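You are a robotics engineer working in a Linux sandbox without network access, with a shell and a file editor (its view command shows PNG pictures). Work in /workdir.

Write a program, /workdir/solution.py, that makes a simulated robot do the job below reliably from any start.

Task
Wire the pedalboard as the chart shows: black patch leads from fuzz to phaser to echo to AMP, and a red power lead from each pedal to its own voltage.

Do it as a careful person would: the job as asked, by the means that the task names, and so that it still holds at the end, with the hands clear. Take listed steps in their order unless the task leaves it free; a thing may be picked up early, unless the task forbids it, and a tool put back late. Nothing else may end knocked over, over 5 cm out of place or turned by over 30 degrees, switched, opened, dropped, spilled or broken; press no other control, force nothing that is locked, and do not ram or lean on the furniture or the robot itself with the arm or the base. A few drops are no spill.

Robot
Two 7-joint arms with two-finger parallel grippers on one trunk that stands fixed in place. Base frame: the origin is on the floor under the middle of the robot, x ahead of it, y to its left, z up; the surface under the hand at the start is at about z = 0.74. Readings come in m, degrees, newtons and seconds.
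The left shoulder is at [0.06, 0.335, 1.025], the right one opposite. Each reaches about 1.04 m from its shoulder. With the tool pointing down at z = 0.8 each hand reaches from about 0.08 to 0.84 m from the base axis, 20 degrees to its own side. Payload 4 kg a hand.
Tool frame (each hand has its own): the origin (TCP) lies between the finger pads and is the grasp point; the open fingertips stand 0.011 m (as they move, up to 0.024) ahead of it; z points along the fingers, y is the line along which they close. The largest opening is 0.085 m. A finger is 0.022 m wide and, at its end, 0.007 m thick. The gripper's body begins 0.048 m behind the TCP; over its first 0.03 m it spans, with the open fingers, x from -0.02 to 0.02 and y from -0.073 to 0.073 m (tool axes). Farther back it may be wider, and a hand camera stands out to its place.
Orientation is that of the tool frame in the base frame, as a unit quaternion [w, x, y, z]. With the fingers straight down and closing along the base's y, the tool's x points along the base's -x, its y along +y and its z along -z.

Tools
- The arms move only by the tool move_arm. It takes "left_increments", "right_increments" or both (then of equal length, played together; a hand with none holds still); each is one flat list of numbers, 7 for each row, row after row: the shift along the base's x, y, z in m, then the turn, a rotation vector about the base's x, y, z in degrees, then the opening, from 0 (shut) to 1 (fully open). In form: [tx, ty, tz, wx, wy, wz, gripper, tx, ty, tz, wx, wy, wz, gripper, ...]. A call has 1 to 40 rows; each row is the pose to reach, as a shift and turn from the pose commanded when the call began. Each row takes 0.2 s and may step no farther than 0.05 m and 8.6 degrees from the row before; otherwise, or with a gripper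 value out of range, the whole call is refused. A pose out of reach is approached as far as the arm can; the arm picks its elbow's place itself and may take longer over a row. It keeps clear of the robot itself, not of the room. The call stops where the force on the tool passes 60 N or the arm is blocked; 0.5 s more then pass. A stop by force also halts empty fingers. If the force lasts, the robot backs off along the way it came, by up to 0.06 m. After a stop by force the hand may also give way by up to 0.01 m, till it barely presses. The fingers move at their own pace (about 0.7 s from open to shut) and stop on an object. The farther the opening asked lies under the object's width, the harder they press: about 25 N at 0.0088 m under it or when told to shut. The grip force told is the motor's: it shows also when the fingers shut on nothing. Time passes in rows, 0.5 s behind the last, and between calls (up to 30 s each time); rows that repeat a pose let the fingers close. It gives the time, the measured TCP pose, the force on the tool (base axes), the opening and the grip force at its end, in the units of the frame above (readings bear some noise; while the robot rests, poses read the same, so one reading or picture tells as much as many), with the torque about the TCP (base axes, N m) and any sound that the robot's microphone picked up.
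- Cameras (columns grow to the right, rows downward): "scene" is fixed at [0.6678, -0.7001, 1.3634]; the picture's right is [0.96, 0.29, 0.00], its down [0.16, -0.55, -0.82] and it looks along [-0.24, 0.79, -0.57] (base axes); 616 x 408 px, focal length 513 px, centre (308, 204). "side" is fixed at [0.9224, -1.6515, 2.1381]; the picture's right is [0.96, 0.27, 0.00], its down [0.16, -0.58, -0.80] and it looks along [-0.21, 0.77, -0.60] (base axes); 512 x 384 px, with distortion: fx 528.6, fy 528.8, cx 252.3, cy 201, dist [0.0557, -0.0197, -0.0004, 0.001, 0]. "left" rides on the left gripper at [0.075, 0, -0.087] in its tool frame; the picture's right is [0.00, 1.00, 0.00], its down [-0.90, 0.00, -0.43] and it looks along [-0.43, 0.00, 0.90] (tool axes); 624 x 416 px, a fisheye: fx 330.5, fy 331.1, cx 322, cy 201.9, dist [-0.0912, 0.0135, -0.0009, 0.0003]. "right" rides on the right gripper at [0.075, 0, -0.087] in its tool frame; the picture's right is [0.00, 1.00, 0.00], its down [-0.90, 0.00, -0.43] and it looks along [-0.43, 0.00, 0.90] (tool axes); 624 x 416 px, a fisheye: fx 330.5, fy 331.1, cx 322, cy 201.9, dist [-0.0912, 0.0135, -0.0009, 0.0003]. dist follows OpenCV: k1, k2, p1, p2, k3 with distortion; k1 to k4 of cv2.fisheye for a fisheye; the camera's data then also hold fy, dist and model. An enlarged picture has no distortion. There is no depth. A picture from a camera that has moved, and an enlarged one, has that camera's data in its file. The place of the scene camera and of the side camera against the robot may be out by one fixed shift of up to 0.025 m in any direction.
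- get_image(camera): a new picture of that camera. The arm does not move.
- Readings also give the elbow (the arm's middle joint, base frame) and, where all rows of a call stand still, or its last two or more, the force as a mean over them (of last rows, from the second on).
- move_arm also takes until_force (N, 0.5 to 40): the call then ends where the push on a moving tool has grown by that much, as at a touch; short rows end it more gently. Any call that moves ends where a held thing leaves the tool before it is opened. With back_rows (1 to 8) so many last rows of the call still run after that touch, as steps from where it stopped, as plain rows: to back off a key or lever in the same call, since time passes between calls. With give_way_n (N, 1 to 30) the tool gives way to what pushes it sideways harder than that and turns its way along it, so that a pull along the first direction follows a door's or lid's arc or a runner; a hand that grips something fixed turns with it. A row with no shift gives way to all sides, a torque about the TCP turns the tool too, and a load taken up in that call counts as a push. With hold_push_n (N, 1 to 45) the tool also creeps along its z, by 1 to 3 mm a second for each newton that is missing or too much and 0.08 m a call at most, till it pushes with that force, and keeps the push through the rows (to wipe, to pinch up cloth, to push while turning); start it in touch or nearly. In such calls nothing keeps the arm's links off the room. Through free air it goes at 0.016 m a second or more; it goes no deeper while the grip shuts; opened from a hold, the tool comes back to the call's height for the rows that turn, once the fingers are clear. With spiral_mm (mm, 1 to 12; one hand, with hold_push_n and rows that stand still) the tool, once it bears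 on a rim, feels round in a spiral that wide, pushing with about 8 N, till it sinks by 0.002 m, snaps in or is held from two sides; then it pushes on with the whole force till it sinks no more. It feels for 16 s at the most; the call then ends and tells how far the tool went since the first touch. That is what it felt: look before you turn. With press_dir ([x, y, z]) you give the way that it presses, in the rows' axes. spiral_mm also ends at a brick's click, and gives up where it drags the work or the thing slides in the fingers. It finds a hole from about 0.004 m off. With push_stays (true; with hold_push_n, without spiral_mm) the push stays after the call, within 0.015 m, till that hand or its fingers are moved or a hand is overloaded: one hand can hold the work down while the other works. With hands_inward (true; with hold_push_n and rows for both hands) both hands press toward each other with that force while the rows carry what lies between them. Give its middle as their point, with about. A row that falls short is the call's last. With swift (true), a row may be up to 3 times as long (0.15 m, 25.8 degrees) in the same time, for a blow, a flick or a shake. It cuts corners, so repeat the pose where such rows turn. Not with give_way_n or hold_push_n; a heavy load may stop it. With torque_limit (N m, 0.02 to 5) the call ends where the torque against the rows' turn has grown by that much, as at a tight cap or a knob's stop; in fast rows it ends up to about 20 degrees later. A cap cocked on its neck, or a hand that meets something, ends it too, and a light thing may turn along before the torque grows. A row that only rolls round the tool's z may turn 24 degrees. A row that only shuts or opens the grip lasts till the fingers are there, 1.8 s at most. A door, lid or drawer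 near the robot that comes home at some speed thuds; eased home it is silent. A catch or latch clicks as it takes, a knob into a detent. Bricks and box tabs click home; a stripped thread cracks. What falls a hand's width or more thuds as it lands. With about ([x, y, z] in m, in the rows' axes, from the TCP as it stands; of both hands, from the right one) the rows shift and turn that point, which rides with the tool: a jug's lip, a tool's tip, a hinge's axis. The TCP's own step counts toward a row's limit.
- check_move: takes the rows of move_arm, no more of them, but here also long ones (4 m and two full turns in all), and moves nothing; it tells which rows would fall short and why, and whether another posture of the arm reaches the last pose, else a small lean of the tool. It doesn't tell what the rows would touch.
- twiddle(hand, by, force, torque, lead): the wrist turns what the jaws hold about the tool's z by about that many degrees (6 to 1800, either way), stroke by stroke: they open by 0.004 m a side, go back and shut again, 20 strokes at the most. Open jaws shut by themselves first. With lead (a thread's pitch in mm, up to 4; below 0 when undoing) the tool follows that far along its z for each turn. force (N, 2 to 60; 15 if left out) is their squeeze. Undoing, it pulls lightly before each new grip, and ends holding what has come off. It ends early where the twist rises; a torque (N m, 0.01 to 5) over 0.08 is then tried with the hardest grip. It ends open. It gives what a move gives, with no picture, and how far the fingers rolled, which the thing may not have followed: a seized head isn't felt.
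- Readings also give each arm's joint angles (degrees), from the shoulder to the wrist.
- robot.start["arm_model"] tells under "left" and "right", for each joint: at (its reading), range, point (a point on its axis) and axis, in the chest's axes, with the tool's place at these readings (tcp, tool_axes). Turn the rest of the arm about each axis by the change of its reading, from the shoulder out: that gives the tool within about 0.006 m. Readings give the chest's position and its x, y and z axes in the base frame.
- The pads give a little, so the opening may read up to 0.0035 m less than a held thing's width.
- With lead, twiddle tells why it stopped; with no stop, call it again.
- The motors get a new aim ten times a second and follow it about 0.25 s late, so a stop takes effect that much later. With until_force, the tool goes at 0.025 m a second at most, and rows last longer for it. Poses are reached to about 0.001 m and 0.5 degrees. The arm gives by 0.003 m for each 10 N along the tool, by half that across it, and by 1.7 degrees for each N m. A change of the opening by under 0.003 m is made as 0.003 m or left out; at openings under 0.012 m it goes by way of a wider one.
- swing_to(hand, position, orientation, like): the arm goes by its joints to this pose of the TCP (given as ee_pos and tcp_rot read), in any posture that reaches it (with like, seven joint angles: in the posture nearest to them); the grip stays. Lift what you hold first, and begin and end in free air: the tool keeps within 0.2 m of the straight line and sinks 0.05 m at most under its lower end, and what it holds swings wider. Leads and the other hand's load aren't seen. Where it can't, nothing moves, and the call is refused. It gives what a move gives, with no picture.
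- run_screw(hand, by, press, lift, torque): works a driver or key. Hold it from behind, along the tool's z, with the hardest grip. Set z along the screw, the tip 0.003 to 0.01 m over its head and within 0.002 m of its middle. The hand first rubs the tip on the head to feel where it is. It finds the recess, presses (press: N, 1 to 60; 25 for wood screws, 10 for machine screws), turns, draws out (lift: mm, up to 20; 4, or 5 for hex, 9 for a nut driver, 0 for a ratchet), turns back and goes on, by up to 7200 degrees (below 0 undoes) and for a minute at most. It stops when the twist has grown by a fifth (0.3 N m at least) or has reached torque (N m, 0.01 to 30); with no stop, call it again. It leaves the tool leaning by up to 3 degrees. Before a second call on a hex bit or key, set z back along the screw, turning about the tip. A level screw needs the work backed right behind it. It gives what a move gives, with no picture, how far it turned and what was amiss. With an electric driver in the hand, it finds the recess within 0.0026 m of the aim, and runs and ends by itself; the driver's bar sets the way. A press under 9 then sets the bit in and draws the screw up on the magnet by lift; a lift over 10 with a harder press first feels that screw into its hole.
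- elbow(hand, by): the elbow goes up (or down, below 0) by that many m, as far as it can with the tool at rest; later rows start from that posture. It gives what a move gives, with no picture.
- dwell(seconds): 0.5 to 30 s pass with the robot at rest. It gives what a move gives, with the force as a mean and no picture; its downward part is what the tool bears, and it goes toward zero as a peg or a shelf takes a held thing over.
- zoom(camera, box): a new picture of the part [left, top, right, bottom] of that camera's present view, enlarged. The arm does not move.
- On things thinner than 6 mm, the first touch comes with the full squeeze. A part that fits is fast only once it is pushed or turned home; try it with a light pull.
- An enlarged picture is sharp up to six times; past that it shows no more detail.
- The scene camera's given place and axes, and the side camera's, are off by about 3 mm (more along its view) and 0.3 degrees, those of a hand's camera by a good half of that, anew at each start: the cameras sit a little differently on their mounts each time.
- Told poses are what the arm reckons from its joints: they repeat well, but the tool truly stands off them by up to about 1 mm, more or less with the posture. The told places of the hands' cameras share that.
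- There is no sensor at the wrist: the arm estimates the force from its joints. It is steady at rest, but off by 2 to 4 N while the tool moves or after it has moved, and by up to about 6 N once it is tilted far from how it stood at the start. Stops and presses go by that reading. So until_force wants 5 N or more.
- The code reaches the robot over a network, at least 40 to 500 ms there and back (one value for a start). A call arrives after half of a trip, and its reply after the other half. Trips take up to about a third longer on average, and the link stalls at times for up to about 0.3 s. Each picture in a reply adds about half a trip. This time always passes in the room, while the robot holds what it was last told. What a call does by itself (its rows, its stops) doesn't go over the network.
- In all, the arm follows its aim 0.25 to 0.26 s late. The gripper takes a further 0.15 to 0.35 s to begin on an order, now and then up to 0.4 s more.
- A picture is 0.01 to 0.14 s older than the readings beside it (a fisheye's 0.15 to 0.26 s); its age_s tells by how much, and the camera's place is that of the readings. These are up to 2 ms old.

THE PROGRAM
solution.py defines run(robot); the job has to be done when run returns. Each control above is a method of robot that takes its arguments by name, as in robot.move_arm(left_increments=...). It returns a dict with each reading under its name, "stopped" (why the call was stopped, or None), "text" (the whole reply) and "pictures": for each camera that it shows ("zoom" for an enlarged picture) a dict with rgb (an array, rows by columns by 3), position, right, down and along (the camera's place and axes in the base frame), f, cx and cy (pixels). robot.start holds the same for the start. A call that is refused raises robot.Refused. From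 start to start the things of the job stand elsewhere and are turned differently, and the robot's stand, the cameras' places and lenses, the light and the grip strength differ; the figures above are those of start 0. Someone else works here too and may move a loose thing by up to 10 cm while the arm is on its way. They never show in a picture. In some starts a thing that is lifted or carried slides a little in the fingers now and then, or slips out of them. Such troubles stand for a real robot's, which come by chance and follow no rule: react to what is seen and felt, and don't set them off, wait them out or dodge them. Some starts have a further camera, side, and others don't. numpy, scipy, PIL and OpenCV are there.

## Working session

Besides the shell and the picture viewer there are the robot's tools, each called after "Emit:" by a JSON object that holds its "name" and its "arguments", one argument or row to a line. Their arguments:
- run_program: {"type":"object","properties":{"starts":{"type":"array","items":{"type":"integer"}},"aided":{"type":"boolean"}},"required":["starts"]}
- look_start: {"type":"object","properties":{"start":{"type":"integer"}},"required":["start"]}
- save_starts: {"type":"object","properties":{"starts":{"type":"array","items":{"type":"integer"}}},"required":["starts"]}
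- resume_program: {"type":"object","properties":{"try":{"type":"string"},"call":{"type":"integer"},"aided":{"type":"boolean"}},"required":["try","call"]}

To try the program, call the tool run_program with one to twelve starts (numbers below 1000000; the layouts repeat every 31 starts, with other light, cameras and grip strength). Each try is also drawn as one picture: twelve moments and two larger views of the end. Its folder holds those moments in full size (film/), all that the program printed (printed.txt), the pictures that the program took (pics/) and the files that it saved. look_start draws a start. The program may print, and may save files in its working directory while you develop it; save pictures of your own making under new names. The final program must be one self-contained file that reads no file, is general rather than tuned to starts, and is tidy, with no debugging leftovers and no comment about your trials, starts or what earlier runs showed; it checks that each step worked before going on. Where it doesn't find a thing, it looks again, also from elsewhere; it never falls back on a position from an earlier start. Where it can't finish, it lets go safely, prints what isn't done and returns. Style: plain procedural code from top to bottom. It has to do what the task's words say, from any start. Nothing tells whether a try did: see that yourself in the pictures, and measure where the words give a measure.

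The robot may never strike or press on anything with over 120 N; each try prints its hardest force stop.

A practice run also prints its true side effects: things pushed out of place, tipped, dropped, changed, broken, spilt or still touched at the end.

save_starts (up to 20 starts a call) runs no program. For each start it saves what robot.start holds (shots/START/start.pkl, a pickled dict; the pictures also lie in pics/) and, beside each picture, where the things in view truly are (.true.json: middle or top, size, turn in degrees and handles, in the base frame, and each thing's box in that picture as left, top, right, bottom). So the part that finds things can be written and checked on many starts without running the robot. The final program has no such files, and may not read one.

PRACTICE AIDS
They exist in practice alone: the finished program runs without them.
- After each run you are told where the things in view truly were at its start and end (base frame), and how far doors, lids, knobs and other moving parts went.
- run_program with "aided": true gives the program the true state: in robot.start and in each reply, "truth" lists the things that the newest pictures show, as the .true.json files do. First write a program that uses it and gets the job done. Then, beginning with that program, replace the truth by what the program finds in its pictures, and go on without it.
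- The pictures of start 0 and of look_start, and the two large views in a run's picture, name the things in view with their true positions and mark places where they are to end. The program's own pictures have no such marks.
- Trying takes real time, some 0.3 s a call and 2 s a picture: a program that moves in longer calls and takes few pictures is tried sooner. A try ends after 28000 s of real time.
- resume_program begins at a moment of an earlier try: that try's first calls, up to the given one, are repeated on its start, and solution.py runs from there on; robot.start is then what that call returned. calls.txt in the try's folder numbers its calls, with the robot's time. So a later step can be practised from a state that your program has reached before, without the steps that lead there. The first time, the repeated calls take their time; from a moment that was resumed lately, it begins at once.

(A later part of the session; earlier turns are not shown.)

```bash
cd /workdir; cat src/a_base.py src/b_board.py
```

```text
"""Wire the pedalboard: three black patch leads, then three red power leads."""
import itertools

import cv2
import numpy as np
from scipy import ndimage, optimize, spatial
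from scipy.spatial.transform import Rotation

UP = np.array([0.0, 0.0, 1.0])
TABLE = 0.74
JACK_Z = TABLE + 0.046
BOX_Z = (TABLE + 0.030, TABLE + 0.070)

# The board's frame: u runs along the sockets from FUZZ IN, v points out of their face.
PEDALS = (0.034, 0.154, 0.434)
SOCKETS = {
    'FUZZ 9V': 0.034, 'FUZZ OUT': 0.068,
    'PHASER IN': 0.120, 'PHASER 18V': 0.154, 'PHASER OUT': 0.188,
    'SUPPLY 9V': 0.243, 'SUPPLY 12V': 0.277, 'SUPPLY 18V': 0.311, 'AMP': 0.345,
    'ECHO IN': 0.400, 'ECHO 12V': 0.434, 'ECHO OUT': 0.468,
}
WIRING = {
    'patch': (('FUZZ OUT', 'PHASER IN'), ('PHASER OUT', 'ECHO IN'), ('ECHO OUT', 'AMP')),
    'power': (('FUZZ 9V', 'SUPPLY 9V'), ('PHASER 18V', 'SUPPLY 18V'), ('ECHO 12V', 'SUPPLY 12V')),
}

# A plug is placed by the middle of its 30 mm barrel; its cable begins TAIL behind that.
# When a lead is held up by one plug, the other's tip is droop behind it and hang below it;
# the hand lays that plug flat by going back by sweep as it comes down.
PLUGS = {'patch': {'radius': 0.0065, 'tip': 0.045, 'cable': 0.0045, 'droop': 0.070, 'hang': 0.355, 'sweep': 0.12},
         'power': {'radius': 0.0055, 'tip': 0.0245, 'cable': 0.0032, 'droop': 0.055, 'hang': 0.335, 'sweep': 0.19}}
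BARREL, TAIL, CABLE = 0.015, 0.025, 0.30

SHOULDER = {'left': np.array([0.06, 0.335, 1.025]), 'right': np.array([0.06, -0.335, 1.025])}
PARKED = {'left': np.array([0.22, 0.62, 1.14]), 'right': np.array([0.30, -0.68, 1.14])}
UPPER_ARM, FOREARM, HAND, ELBOW = 0.421, 0.314, 0.3095, 1.35
CAMERA = np.array([0.075, 0.0, -0.087])
OPENING, FINGERTIP, SLIT_END = 0.085, 0.024, 0.021
HOVER, CARRY, HOIST, STAND_OFF = 0.065, 0.024, 0.41, 0.062
SNAG = 11.0
TILTS = [(pitch, 0) for pitch in (0, 15, -15, 30)] + [(0, roll) for roll in (9, -9, 15, -15, 20, -20)]

now = {'snapped': False, 'tangled': False}
lenses = {}


# ---------------------------------------------------------------- geometry

def heading(angle):
    a = np.radians(angle)
    return np.stack([np.cos(a), np.sin(a), np.zeros_like(a)], -1)


def bearing(d):
    return np.degrees(np.arctan2(d[..., 1], d[..., 0]))


def wrap(angle):
    return (angle + 180.0) % 360.0 - 180.0


def ramp(x, low, high):
    return np.clip((x - low) / (high - low), 0.0, 1.0)


def place(board, u, v, z):
    """Base-frame points for board coordinates; a board is (x, y, yaw)."""
    u, v, z = (np.asarray(a, float)[..., None] for a in (u, v, z))
    return np.array([board[0], board[1], 0.0]) + u * heading(board[2] - 90.0) - v * heading(board[2]) + z * UP


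def on_board(board, points):
    d = np.asarray(points) - np.array([board[0], board[1], 0.0])
    return d @ heading(board[2] - 90.0), -d @ heading(board[2])


def attitude(yaw, pitch=0.0, roll=0.0):
    """Tool axes: fingers down, camera behind the heading, fingertips pitched ahead and rolled about it."""
    return Rotation.from_euler('ZXY', [yaw, roll, -pitch], degrees=True).as_matrix() @ np.diag([-1.0, 1.0, -1.0])


def project(picture, points):
    d = np.asarray(points, float) - np.asarray(picture['position'])
    x, y, z = (d @ np.asarray(picture[axis]) for axis in ('right', 'down', 'along'))
    if picture.get('model') == 'fisheye':
        r = np.hypot(x, y) + 1e-12
        t = np.arctan2(r, z)
        scale = t * np.polyval([*picture['dist'][::-1], 1.0], t * t) / r
    else:
        scale = 1.0 / np.maximum(z, 1e-6)
        if picture.get('dist') is not None:
            k1, k2 = picture['dist'][:2]
            scale = scale * np.polyval([k2, k1, 1.0], np.minimum((x * x + y * y) * scale ** 2, 2.0))
    return np.stack([picture['f'] * x * scale + picture['cx'],
                     picture.get('fy', picture['f']) * y * scale + picture['cy']], -1)


def sample(picture, image, points, outside=0.0):
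    """An image's values where a grid of points shows in the picture."""
    pixels = np.float32(np.clip(project(picture, points), -1e4, 1e4))
    return cv2.remap(image, pixels[..., 0], pixels[..., 1], cv2.INTER_LINEAR, borderValue=(outside,) * 4)


# ---------------------------------------------------------------- moving

def note(reply):
    now.update(reply, snapped=now['snapped'] or 'heard: snap' in reply.get('text', ''))
    return reply


def tool_pose(hand):
    w, x, y, z = now[hand + '_tcp_rot']
    return np.array(now[hand + '_ee_pos']), Rotation.from_quat([x, y, z, w]).as_matrix()


def tool_angles(hand):
    yaw, roll, pitch = Rotation.from_matrix(tool_pose(hand)[1] @ np.diag([-1.0, 1.0, -1.0])).as_euler('ZXY', degrees=True)
    return np.array([yaw, -pitch, roll])


def reach_margin(hand, position, axes):
    """How far (m) the wrist is inside the arm's working range; negative outside it."""
    d = position - HAND * axes[:, 2] - SHOULDER[hand]
    span = np.linalg.norm(d)
    margin = min(0.728 - span, span - 0.248)
    if margin < 0:
        return margin
    lift = UP - d * d[2] / span ** 2
    bend = np.arccos((span ** 2 + FOREARM ** 2 - UPPER_ARM ** 2) / (2 * span * FOREARM))
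    forearm = np.cos(bend) * d / span - np.sin(bend) * lift / np.linalg.norm(lift)
    return min(margin, 0.004 * (115.0 - np.degrees(np.arccos(np.clip(forearm @ axes[:, 2], -1, 1)))))


def middle_yaw(hand, position):
    return bearing(position - SHOULDER[hand]) + (20.0 if hand == 'right' else -20.0)


def wound_yaw(hand, position, yaw):
    """The yaw, counted so that turning to it keeps the last joint away from its stop."""
    middle = middle_yaw(hand, position)
    return middle + wrap(yaw - middle)


def rows_to(hand, poses, gap):
    position, axes = tool_pose(hand)
    rows = []
    for p, angles in poses:
        turn = Rotation.from_matrix(attitude(*angles) @ axes.T).as_rotvec(degrees=True)
        rows += [*(p - position), *turn, min(gap / OPENING, 1.0)]
    return {hand + '_increments': [float(x) for x in rows]}


def route(hand, stops, step, turn):
    """Poses in small steps from where the hand is through the stops, each a position and three angles."""
    position, angles = tool_pose(hand)[0], tool_angles(hand)
    angles[0] = wound_yaw(hand, position, angles[0])
    poses = []
    for goal, goal_angles in stops:
        goal_angles = np.array([wound_yaw(hand, goal, goal_angles[0]), *goal_angles[1:]])
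        count = int(max(np.linalg.norm(goal - position) / step, np.linalg.norm(goal_angles - angles) / turn)) + 1
        for t in np.arange(1, count + 1) / count:
            poses.append((position + t * (goal - position), angles + t * (goal_angles - angles)))
        position, angles = goal, goal_angles
    return poses


def go(robot, hand, stops, gap, step=0.04, turn=8.0, settle=1, **options):
    """Move through the stops; tell whether the hand arrived."""
    poses = route(hand, stops, step, turn)
    poses += poses[-1:] * settle
    laden = gap == 0.0 and bool(options)
    while poses:
        rows = 4 if laden and now[hand + '_elbow'][2] > ELBOW - 0.03 else 10
        part, poses = poses[:rows], poses[rows:]
        reply = note(robot.move_arm(**rows_to(hand, part, gap), **options))
        if reply['stopped'] or np.linalg.norm(tool_pose(hand)[0] - part[-1][0]) > 0.006:
            log('go failed', hand, part[-1], tool_pose(hand)[0], now[hand + '_joint angles'], brief(reply))  #D
            return False
        # An upright upper arm would make the shoulder spin, so a hand that is high up has its elbow held out.
        if laden and now[hand + '_elbow'][2] > ELBOW + 0.035 and part[-1][0][2] > TABLE + 0.15:
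            note(robot.elbow(hand=hand, by=float(ELBOW - now[hand + '_elbow'][2])))
            log('elbow', now[hand + '_joint angles'])  #D
    return True


def nudge(robot, hand, shift, gap, rows=1, turn=np.zeros(3)):
    """Shift and turn the aim from where it was last commanded, as is needed in contact."""
    flat = [float(x) for k in range(1, rows + 1) for x in (*(shift * k / rows), *(turn * k / rows), gap / OPENING)]
    return note(robot.move_arm(**{hand + '_increments': flat}))


def can_follow(robot, hand, stops):
    poses = route(hand, stops, 0.12, 35.0)[:40]
    reply = robot.check_move(**rows_to(hand, poses, 0.03))
    if 'fall short' in reply['text']: log('check_move', reply['text'][:400])  #D
    return 'fall short' not in reply['text']


def well_posed(hand):
    joints = now[hand + '_joint angles']
    return abs(joints[0]) < 100 and joints[1] > 0 and -100 < joints[2] < 5 and joints[5] < 0


def take_posture(robot, hand):
    """Have the elbow up and the wrist mirrored, so that the hand turns freely both ways from straight ahead."""
    if well_posed(hand):
        return
    position = tool_pose(hand)[0]
    raised = SHOULDER[hand] + 0.40 * heading(bearing(position - SHOULDER[hand])) + 0.13 * UP
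    go(robot, hand, [(position * [1, 1, 0] + 1.08 * UP, tool_angles(hand)), (raised, (0, 0, 0))], 0.0, settle=0)
    side = np.sign(SHOULDER[hand][1])
    for x, y, swivel in ((0.46, 0.20, -55), (0.50, 0.22, -65), (0.44, 0.14, -45), (0.42, 0.24, -80)):
        pose = dict(hand=hand, position=[x, side * y, 1.15], orientation=[0, 0, 1, 0])
        for postures in (['mirrored'], ['plain', 'mirrored']):
            try:
                for posture in postures:
                    wrist = [-157, -90, -35] if posture == 'mirrored' else [23, 90, 145]
                    note(robot.swing_to(like=[-20, 25, swivel, 70] + wrist, **pose))
            except robot.Refused:
                log('swing refused', hand, x, postures)  #D
                continue
            log('POSTURE', hand, now[hand + '_joint angles'])  #D
            if well_posed(hand):
                return


def mount(hand, picture):
    """A hand camera's place and axes in its tool frame."""
    position, axes = tool_pose(hand)
    found = {axis: np.asarray(picture[axis]) @ axes for axis in ('right', 'down', 'along')}
    return dict(picture, position=(picture['position'] - position) @ axes, fix=np.zeros(3), **found)


def zoom_on(robot, hand, points):
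    """An enlarged picture of the part of the hand camera's view that holds the points."""
    position, axes = tool_pose(hand)
    lens = lenses[hand]
    pixels = project(lens, (np.asarray(points) - position) @ axes)
    size = np.array(lens['rgb'].shape[1::-1])
    side = np.clip(np.ptp(pixels, axis=0).max(), 110, size.min())
    corner = np.clip((pixels.min(0) + pixels.max(0) - side) / 2, 0, size - side)
    picture = note(robot.zoom(camera=hand, box=[int(x) for x in (*corner, *(corner + side))]))['pictures']['zoom']
    return keep(dict(picture, position=picture['position'] + axes @ lens['fix']), hand)  #D
    return dict(picture, position=picture['position'] + axes @ lens['fix'])


def true_camera(robot, hand):
    """Correct the camera's place by where it sees the slit between the shut fingers, and the slit's end."""
    position, axes = tool_pose(hand)
    z, y = np.mgrid[-0.004:0.032:0.0001, -0.012:0.012:0.0001]
    grid = position + np.dstack([np.full_like(z, 0.011), y, z]) @ axes.T
    picture = zoom_on(robot, hand, grid[::len(grid) - 1, ::239].reshape(-1, 3))
    face = ndimage.gaussian_filter1d(sample(picture, np.float32(picture['rgb']).mean(2), grid), 4)
    slit = np.minimum(np.roll(face, 22, 1), np.roll(face, -22, 1)) - face
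    column = 70 + slit[:160, 70:170].mean(0).argmax()
    depth = slit[:160, column].mean()
    if depth > 0.15 * face[:160, column + 22].mean():
        end = z[np.cumsum(slit[:, column] - depth / 2).argmax(), 0] - SLIT_END
        lenses[hand]['fix'] -= [0.44 * end, y[0, column], 0.26 * end]
    log('camera', hand, lenses[hand]['fix'], depth / face[:160, column + 22].mean())  #D

# ---------------------------------------------------------------- the board

def pedal_colours(rgb):
    """How red (fuzz), yellow (phaser) and blue (echo) each pixel is."""
    c = cv2.GaussianBlur(np.float32(rgb), (0, 0), 1.0)
    r, g, b = np.moveaxis(c / (c.sum(2, keepdims=True) + 30), 2, 0)
    red = ramp(r - g, 0.15, 0.28) * ramp(g - b, 0.14, 0.08)
    yellow = ramp(g - b, 0.12, 0.22) * ramp(r - g, -0.03, 0.02) * ramp(r - g, 0.24, 0.17)
    blue = ramp(b - r, 0.12, 0.2) * ramp(g - r, 0.06, 0.12)
    return np.float32(np.dstack([red, yellow, blue]))


def spot_board(pictures):
    """Search the whole workspace for the three pedals in their row; gives the board and a score."""
    cell = 0.008
    y, x = np.mgrid[-0.9:0.9:cell, -0.2:1.4:cell]
    grid = np.dstack([x, y, np.full_like(x, BOX_Z[1])])
    plan = sum(sample(p, pedal_colours(p['rgb']), grid) for p in pictures)
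    dy, dx = np.mgrid[-36:37, -36:37] * cell
    best = (-1.0, None)
    for yaw in np.arange(-180.0, 180.0, 3.0):
        u, v = on_board((0, 0, yaw), np.dstack([dx, dy, 0 * dx]))
        score = 0
        for k, middle in enumerate(PEDALS):
            far = np.maximum(abs(u + 0.234 - middle), abs(v))
            top, around = far < 0.047, (far > 0.06) & (far < 0.085) & (v < 0.05)
            kernel = np.float32(top / top.sum() - 0.5 * around / around.sum())
            score = score + np.sqrt(np.maximum(cv2.filter2D(plan[..., k], -1, kernel, borderType=cv2.BORDER_CONSTANT), 0))
        at = np.unravel_index(score.argmax(), score.shape)
        if score[at] > best[0]:
            best = (score[at], np.array([*place((x[at], y[at], yaw), -0.234, 0.05, 0)[:2], yaw]))
    return best[1], best[0]


def outline_match(board, views, reach):
    """How well each pedal's outline follows the edge of its colour, from 0 to 1."""
    scores = np.zeros(3)
    for k, middle in enumerate(PEDALS):
        u, v, z = np.meshgrid([middle - 0.0495, middle + 0.0495], [-0.0995, -0.0005], BOX_Z)
        corners = place(board, u.ravel(), v.ravel(), z.ravel())
        total, count = 0.0, 0.0
        for picture, colours in views:
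            hull = cv2.convexHull(np.float32(project(picture, corners)))[:, 0]
            edges = np.roll(hull, -1, 0) - hull
            lengths = np.linalg.norm(edges, axis=1) + 1e-6
            inward = edges[:, ::-1] * [-1, 1] / lengths[:, None] * reach
            along = hull[:, None] + edges[:, None] * np.linspace(0.1, 0.9, 14)[:, None]
            inner, outer = (ndimage.map_coordinates(colours[k], (along + side * inward[:, None]).T[::-1], order=1, cval=np.nan)
                            for side in (1, -1))
            total += np.nansum((inner - outer) * lengths)
            count += np.sum(np.isfinite(inner - outer) * lengths)
        scores[k] = total / max(count, 2000.0)
    return scores


def fit_board(pictures, board):
    """Refine the board's pose on the pedals' outlines; gives it with the worst pedal's match."""
    colours = [pedal_colours(p['rgb']) for p in pictures]
    for reach, move in ((20.0, 0.02), (7.0, 0.006), (2.5, 0.002)):
        views = [(p, [cv2.GaussianBlur(c[..., k], (0, 0), reach * 0.7) for k in range(3)]) for p, c in zip(pictures, colours)]
        simplex = np.vstack([board, board + np.diag([move, move, 200 * move])])
        board = optimize.minimize(lambda b: -outline_match(b, views, reach).sum(), board, method='Nelder-Mead',
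                                  options=dict(initial_simplex=simplex, maxfev=110, xatol=1e-4, fatol=1e-4)).x
    return board, outline_match(board, views, 5.0).min()


def lookout(board, u):
    """A pose of the right hand from which its camera sees the table in front of the board."""
    options = []
    for v in np.arange(0.14, 0.36, 0.03):
        angles = (board[2], np.degrees(np.arctan2(v, 0.44)) - 29.5, 0.0)
        axes = attitude(*angles)
        position = place(board, u, v, TABLE + 0.44) - axes @ CAMERA
        options.append((min(reach_margin('right', position, axes), 0.06) - 0.1 * v, position, angles))
    return max(options, key=lambda option: option[0])[1:]
```

```bash
cd /workdir; cat src/c_leads.py
```

```text
# ---------------------------------------------------------------- the leads

def lead_marks(rgb):
    """Per pixel of a plan at 1 mm: black cable, red lead, brightness against the ground, and bare table."""
    c = np.float32(rgb)
    ground = cv2.dilate(np.float32(cv2.medianBlur(rgb, 41)) + 4, np.ones((31, 31)))
    light, pale = c.max(2), c.min(2)
    share = c / (c.sum(2, keepdims=True) + 30)
    red = ramp(share[..., 0] - share[..., 1], 0.08, 0.28) * ramp(share[..., 1] - share[..., 2], 0.13, 0.08)
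    dip = 1 - light / np.minimum(cv2.morphologyEx(light, cv2.MORPH_CLOSE, np.ones((17, 17))) + 4, 1.1 * ground.max(2))
    grey = (pale > 0.7 * np.percentile(pale, 75)) & (share[..., 0] - share[..., 2] < 0.1)
    green = share[..., 1] - np.maximum(share[..., 0], share[..., 2]) > 0.04
    return {'patch': ramp(dip, 0.25, 0.65), 'power': red, 'bare': np.float32(grey | green), 'light': c[..., 1] / ground[..., 1]}


def make_plan(pictures, frame, u_range, v_range):
    """The table seen from above at 1 mm a pixel, from pictures that share one viewpoint."""
    v, u = np.mgrid[v_range[0]:v_range[1]:0.001, u_range[0]:u_range[1]:0.001]
    grid = place(frame, u, v, TABLE + 0.005)
    plan = {'frame': frame, 'corner': (u_range[0], v_range[0]), 'eye': np.array(pictures[0]['position'])}
    depth = np.zeros(u.shape)
    for picture in pictures:
        pixels = np.float32(project(picture, grid))
        inside = np.minimum(pixels, np.array(picture['rgb'].shape[1::-1]) - 1 - pixels).min(2)
        rgb = cv2.remap(picture['rgb'], pixels[..., 0], pixels[..., 1], cv2.INTER_LINEAR, borderMode=cv2.BORDER_REPLICATE)
        for name, mark in lead_marks(rgb).items():
            plan[name] = np.float32(np.where(inside > depth, mark, plan.get(name, 0.0)))
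        depth = np.maximum(depth, inside)
    plan['seen'] = np.float32(depth > 0)
    return plan


def plan_pixels(plan, points):
    """Where points show on the plan: along the line of sight down to its level."""
    eye = plan['eye']
    flat = eye + (points - eye) * (eye[2] - TABLE - 0.005) / (eye[2] - points[..., 2:])
    u, v = on_board(plan['frame'], flat)
    return np.array([v - plan['corner'][1], u - plan['corner'][0]]) * 1000


def read(plan, name, points):
    return ndimage.map_coordinates(plan[name], plan_pixels(plan, np.asarray(points)), order=1)


def plug_score(plan, kind, centres, yaws):
    """How much the plan looks like a plug with its barrel at each centre, pointing along each yaw."""
    ahead, aside = heading(yaws)[:, None, None], heading(yaws + 90.0)[:, None, None]

    def spots(name, along, across, up=0.0):
        along, across = np.array(along)[:, None, None], np.array(across)[:, None]
        return read(plan, name, centres[:, None, None] + (along * ahead + across * aside + up * UP) / 1000)

    def mean(*where):
        return spots(*where).mean((1, 2))

    def ridge(along, middle, side):
        top, flanks = spots('light', along, middle).max(2), []
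        for rim in (spots('light', along, s * np.array(side)).min(2) for s in (-1, 1)):
            flanks.append(ramp(top - rim, 0.04, 0.22) * (0.35 + 0.65 * ramp(rim / np.clip(top, 0.5, 1.0), 0.36, 0.5)))
        return np.sqrt(flanks[0] * flanks[1]).mean(1)

    barrel, pin = (-12, -7, -2, 3, 8, 12), (20, 26, 32, 38, 42)
    if kind == 'power':
        body = mean('power', barrel, (-4, 0, 4))
        tail = mean('power', (-20, -25, -30), (0,))
        clear = 1 - np.minimum(*(mean('power', (17, 20), (-4, 0, 4), up) for up in (-4, 4)))
        clear *= np.minimum(*(mean('power', (11, 13), (-3, 3), up) for up in (-3, 3)))
        waist = 1 - mean('power', (-26, -30), (-5, 5))
        flanks = 1 - mean('power', barrel, (-7.5, 7.5))
        return body ** 1.5 * np.sqrt(tail * clear * waist * flanks) * (0.8 + 0.2 * ridge((18, 21), (0,), (4,)))
    boot = mean('patch', (-17, -18.5), (-2.8, 0, 2.8), 2) ** 1.5 * mean('patch', (-22, -26, -30), (0,))
    metal = ramp(mean('light', (-13, -11), (-2, 0, 2), 5), 0.35, 0.75) * (1 - mean('power', barrel + pin, (0,)))
    body = ridge(barrel, (-3, 0, 3), (7, 8.5))
    dull = ramp(mean('light', pin, (-8, 8)) - mean('light', pin, (-2, 0, 2)), 0.04, 0.2) * (1 - mean('patch', (50, 54), (-3, 0, 3)))
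    return np.sqrt(boot * metal * body * (0.15 + 0.85 * np.maximum(ridge(pin, (-1.2, 1.2), (3.5, 5)), 0.8 * dull)))


def polish_plug(plan, kind, centre, yaw):
    for move in (0.0016, 0.0016, 0.0008, 0.0004):
        dx, dy, turn = (g.ravel() for g in np.mgrid[-2:3, -2:3, -2:3])
        centres, yaws = centre + np.c_[dx, dy, 0 * dx] * move, yaw + turn * move * 2000
        scores = plug_score(plan, kind, centres, yaws)
        centre, yaw = centres[scores.argmax()], yaws[scores.argmax()]
    return {'kind': kind, 'centre': centre, 'yaw': wrap(yaw), 'score': scores.max()}


def centre_plug(plan, plug):
    """The plug, shifted sideways and turned to lie evenly between the edges of its outline."""
    shape = PLUGS[plug['kind']]
    along = np.r_[np.arange(-0.012, 0.013, 0.003), np.arange(0.024, shape['tip'] - 0.002, 0.003)]
    half = np.where(along < BARREL, shape['radius'], 0.0031)
    shift, turn = (g.reshape(-1, 1) for g in np.mgrid[-0.005:0.0051:0.00025, -8:8.1:1.0])
    yaws = plug['yaw'] + turn
    centres = plug['centre'] + shift[..., None] * heading(plug['yaw'] + 90.0)

    def spots(name, along, across):
        return read(plan, name, centres + np.c_[along] * heading(yaws) + np.c_[across] * heading(yaws + 90.0))

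    score = 1.0
    for side in (-1, 1):
        step = spots('light', along, side * (half - 0.0007)) - spots('light', along, side * (half + 0.0007))
        boot = spots(plug['kind'], [-0.019, -0.021, -0.023, -0.026], side * np.array([0.0035, 0.003, 0.0025, 0.0018]))
        score = score * np.sqrt(np.minimum(abs(step), 0.25)).mean(1) * boot.mean(1)
    return dict(plug, centre=centres[score.argmax(), 0], yaw=wrap(yaws[score.argmax(), 0]))


def find_plugs(plan, table, kind):
    """The plugs of a kind that lie on the table, likeliest first."""
    thick = cv2.blur(plan[kind], (5, 5)) > (0.75 if kind == 'power' else 0.6)
    v, u = np.array(np.nonzero(thick[::2, ::2])) * 0.002 + np.array(plan['corner'])[::-1, None]
    seeds = place(plan['frame'], u, v, TABLE + PLUGS[kind]['radius'])
    yaws = np.tile(np.arange(0.0, 360.0, 10.0), len(seeds))
    centres = np.repeat(seeds, 36, 0) + (0.019 if kind == 'patch' else 0.0) * heading(yaws)
    scores = plug_score(plan, kind, centres, yaws) * (read(plan, 'hidden', centres) < 0.5)
    plugs = []
    for _ in range(24):
        if scores.max(initial=0) < 0.25:
            break
        best = scores.argmax()
        plug = polish_plug(plan, kind, centres[best], yaws[best])
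        scores[np.linalg.norm(centres - centres[best], axis=1) < 0.009] = 0
        offsets = [(plug['centre'] - p['centre']) @ attitude(p['yaw']) for p in plugs]
        if not any(abs(d[0]) < 0.03 and abs(d[1]) < 0.008 for d in offsets):
            plugs.append(plug)
    plugs = [p for p in plugs if p['score'] > 0.4 and within(table, p['centre']) > -0.015 and read(plan, 'hidden', [p['centre']]) < 0.5]
    return sorted(plugs, key=lambda p: -p['score'])


def plug_line(plug, start, end):
    return plug['centre'] + np.arange(start, end, 0.001)[:, None] * heading(plug['yaw'])


def paint(plan, image, points, width, value):
    cv2.polylines(image, [np.int32(np.round(plan_pixels(plan, points)[::-1].T))], False, value, width)


def map_hidden(plan, sockets):
    """Add to the plan where the board and the plugs in these sockets hide the table."""
    board, hidden = plan['frame'], np.zeros(plan['seen'].shape, np.uint8)
    paint(plan, hidden, place(board, [-0.01, 0.478], -0.010, BOX_Z[0]), 46, 1)
    for socket in sockets:
        paint(plan, hidden, place(board, SOCKETS[socket], [0.0, 0.028], JACK_Z), 15, 1)
    plan['hidden'] = np.float32(hidden)


def table_outline(plan):
    """The table top as a convex outline: corners, and the inward normals of the edges from them."""
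    labels = ndimage.label(ndimage.binary_opening(plan['bare'] > 0.5, iterations=2))[0]
    v, u = np.mgrid[0.03:0.12:0.005, 0.05:0.45:0.005]
    row, column = np.int32(plan_pixels(plan, place(plan['frame'], u, v, TABLE)))
    top = np.isin(labels, labels[row, column]) & (labels > 0)
    hull = cv2.approxPolyDP(cv2.convexHull(cv2.findNonZero(np.uint8(top))), 2.0, True)[:, 0] / 1000 + plan['corner']
    corners = place(plan['frame'], hull[:, 0], hull[:, 1], 0.0)
    normals = heading(bearing(np.roll(corners, -1, 0) - corners) + 90.0)
    return corners, normals * np.sign(np.sum((corners.mean(0) - corners) * normals, 1))[:, None]


def within(table, points):
    """How far points lie inside the table's edge."""
    corners, normals = table
    return (np.asarray(points) @ normals.T - np.sum(corners * normals, 1)).min(-1)


def seated_plug(board, kind, socket):
    return {'kind': kind, 'centre': place(board, SOCKETS[socket], BARREL + 0.001, JACK_Z), 'yaw': board[2], 'socket': socket}


def seat_score(plan, board, kind, socket, proud):
    """How much it looks as if a plug stood in the socket, from 0 to 1. A proud one may stand farther out."""
    u, v = np.meshgrid(SOCKETS[socket] + np.arange(-0.006, 0.0061, 0.001), np.arange(0.022, 0.048, 0.002), indexing='ij')
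    scores = []
    for out in np.arange(0.0, PLUGS[kind]['tip'] - BARREL, 0.005) if proud else [0.0]:
        marks = np.minimum(*(read(plan, kind, place(board, u + side, v + out, JACK_Z)) for side in (-0.001, 0.001)))
        scores.append((marks * 1.8 * (v > 0.032) if kind == 'patch' else marks).mean(1).max())
    return max(scores)


def cable_heights(first, second, lengths):
    """A cable lies on the table but for the stretch that hangs down from a seated plug."""
    lift = np.zeros_like(lengths)
    for plug, distance in ((first, lengths), (second, CABLE - lengths)):
        if plug and 'socket' in plug:
            t = ramp(distance, 0.0, 0.14)
            lift = np.maximum(lift, 1 - t * t * (3 - 2 * t))
    return TABLE + 0.003 + lift * (JACK_Z - TABLE - 0.003)


def trace(plan, table, plug, ends):
    """Follow a plug's cable. Gives a cost and a path to each of the ends; an end of None stands for any place."""
    step, turns = 0.005, np.array([0.0, -6, 6, -13, 13, -22, 22, -34, 34, -48, 48])
    lengths = np.arange(1, 73) * step
    heights = cable_heights(plug, ends[0], lengths)
    points, yaws, costs = (plug['centre'] - TAIL * heading(plug['yaw']))[None], np.array([plug['yaw'] + 180.0]), np.zeros(1)
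    history, best = [(points, None)], [(np.inf, 0, 0)] * len(ends)
    for k, (length, height) in enumerate(zip(lengths, heights), 1):
        parents = np.repeat(np.arange(len(points)), len(turns))
        turn = np.tile(turns, len(points))
        yaws, start = yaws[parents] + turn, points[parents]
        points = start + step * heading(yaws)
        points[:, 2] = height
        seen = (read(plan, plug['kind'], points) + read(plan, plug['kind'], (start + points) / 2)) / 2
        beyond = 0.004 - within(table, points)
        seen = np.where(beyond > 0, np.maximum(seen, 0.7 - 0.4 * ramp(beyond, 0.03, 0.08)), seen)
        seen = seen + (0.5 - seen) * read(plan, 'hidden', points)
        costs = costs[parents] + 1.0 - seen + np.where(beyond > 0, 0.25, 0.5) * np.minimum((turn / 25) ** 2, abs(turn) / 25)
        order = np.argsort(costs)[:18000]
        grain = np.where((beyond[order] > 0) | (costs[order] > costs.min() + 2.0), 2.0, 1.0)[:, None]
        cells = np.int64(np.round(np.c_[points[order, :2] / 0.002, yaws[order] % 360 / 10] / grain) * grain) @ [1 << 24, 1 << 8, 1]
        keep = order[np.sort(np.unique(cells, return_index=True)[1])[:2000]]
        points, yaws, costs = points[keep], yaws[keep], costs[keep]
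        history.append((points, parents[keep]))
        for i, end in enumerate(ends if abs(length - CABLE) < 0.06 else ()):
            total = costs + ((length - CABLE) / 0.014) ** 2
            if end:
                along, across, _ = ((points - end['centre']) @ attitude(end['yaw'])).T
                miss = np.hypot(np.maximum(abs(along - TAIL) - 0.003, 0), across)
                total = total + (miss / 0.003) ** 2 + (wrap(yaws - end['yaw']) / 30) ** 2
            best[i] = min(best[i], (total.min(), k, total.argmin()))
    found = []
    for cost, k, index in best:
        path = []
        for points, parents in history[k::-1]:
            path.append(points[index])
            index = 0 if parents is None else parents[index]
        found.append((min(cost, 30.0), np.array(path[::-1])))
    return found


def overlap(first, second):
    if first['path'] is None or second['path'] is None:
        return 0.0
    gaps = np.linalg.norm(first['path'][:, None, :2] - second['path'][:, :2], axis=2).min(1)
    return 0.3 * ramp(gaps, 0.004, 0.0025).sum()


def pair_doubt(first, second, earlier):
    """Plugs more likely share a lead if they did so in these places before, or else lie side by side."""
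    ends = np.array([first['centre'], second['centre']])
    doubt = 2.0 * ramp(abs(np.linalg.norm(ends[0] - ends[1]) - 0.035), 0.003, 0.015)
    doubt += 2.0 * ramp(abs(wrap(first['yaw'] - second['yaw'])), 8.0, 30.0)
    for before in earlier:
        for order in (before, before[::-1]):
            doubt = min(doubt, 4.0 * ramp(np.linalg.norm(ends - order, axis=1), 0.004, 0.03).sum() - 3.0)
    return doubt


def find_leads(plan, table, kind, plugs, seated, earlier, expected):
    """Sort the plugs and cables of a kind into three leads. seated lists the sockets filled so far, lead by lead,
    and expected tells by socket where the other end of a half-connected lead was laid.

    A lead has two ends (None where one can't be seen) and the path of its cable. Also gives by how much
    the next best reading, with another mate for a half-connected lead, is worse."""
    known = [[seated_plug(plan['frame'], kind, socket) for socket in sockets] for sockets in seated if sockets]
    plugs = plugs[:8 - sum(map(len, known))]
    weak = [15 * max(0.0, 0.8 - p['score']) - 10 * ramp(p['score'], 0.6, 0.85) for p in plugs] + [9.0]
    groups = []
    for ends in known:
        mates, spot = ends[1:] or plugs + [None], expected.get(ends[0]['socket'])
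        astray = [0.0 if spot is None else 8 * ramp(np.linalg.norm(m['centre'] - spot), 0.03, 0.09) if m else 8.0 for m in mates]
        groups.append([{'ends': [ends[0], mate], 'path': path, 'uses': {i} if mate and not ends[1:] else set(),
                        'cost': cost + (0 if ends[1:] else weak[i] + astray[i])}
                       for i, (mate, (cost, path)) in enumerate(zip(mates, trace(plan, table, ends[0], mates)))])
    if len(known) < 3:
        traces = [trace(plan, table, plug, plugs + [None]) for plug in plugs]
        fresh = [{'ends': [None, None], 'path': None, 'uses': set(), 'cost': 36.0}]
        for i, plug in enumerate(plugs):
            fresh.append({'ends': [plug, None], 'path': traces[i][-1][1], 'uses': {i}, 'cost': traces[i][-1][0] + weak[i] + weak[-1]})
            for j in range(i):
                a, b = (i, j) if traces[i][j][0] < traces[j][i][0] else (j, i)
                cost = traces[a][b][0] + weak[i] + weak[j] + pair_doubt(plugs[i], plugs[j], earlier)
                fresh.append({'ends': [plugs[a], plugs[b]], 'path': traces[a][b][1], 'uses': {i, j}, 'cost': cost})
        groups += [fresh[:1] + sorted(fresh[1:], key=lambda lead: lead['cost'])[:18]] * (3 - len(known))
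    readings = [(0.0, [])]
    for group in groups:
        readings = [(cost + lead['cost'] + sum(overlap(lead, other) for other in leads), leads + [lead])
                    for cost, leads in readings for lead in group if not any(lead['uses'] & other['uses'] for other in leads)]
        readings = sorted(readings, key=lambda reading: reading[0])[:150]
    cost, leads = readings[0]
    rivals = [c for c, others in readings if any(b['uses'] - a['uses'] for a, b in zip(leads[:len(known)], others))]
    return leads, min(rivals, default=cost + 50.0) - cost
```

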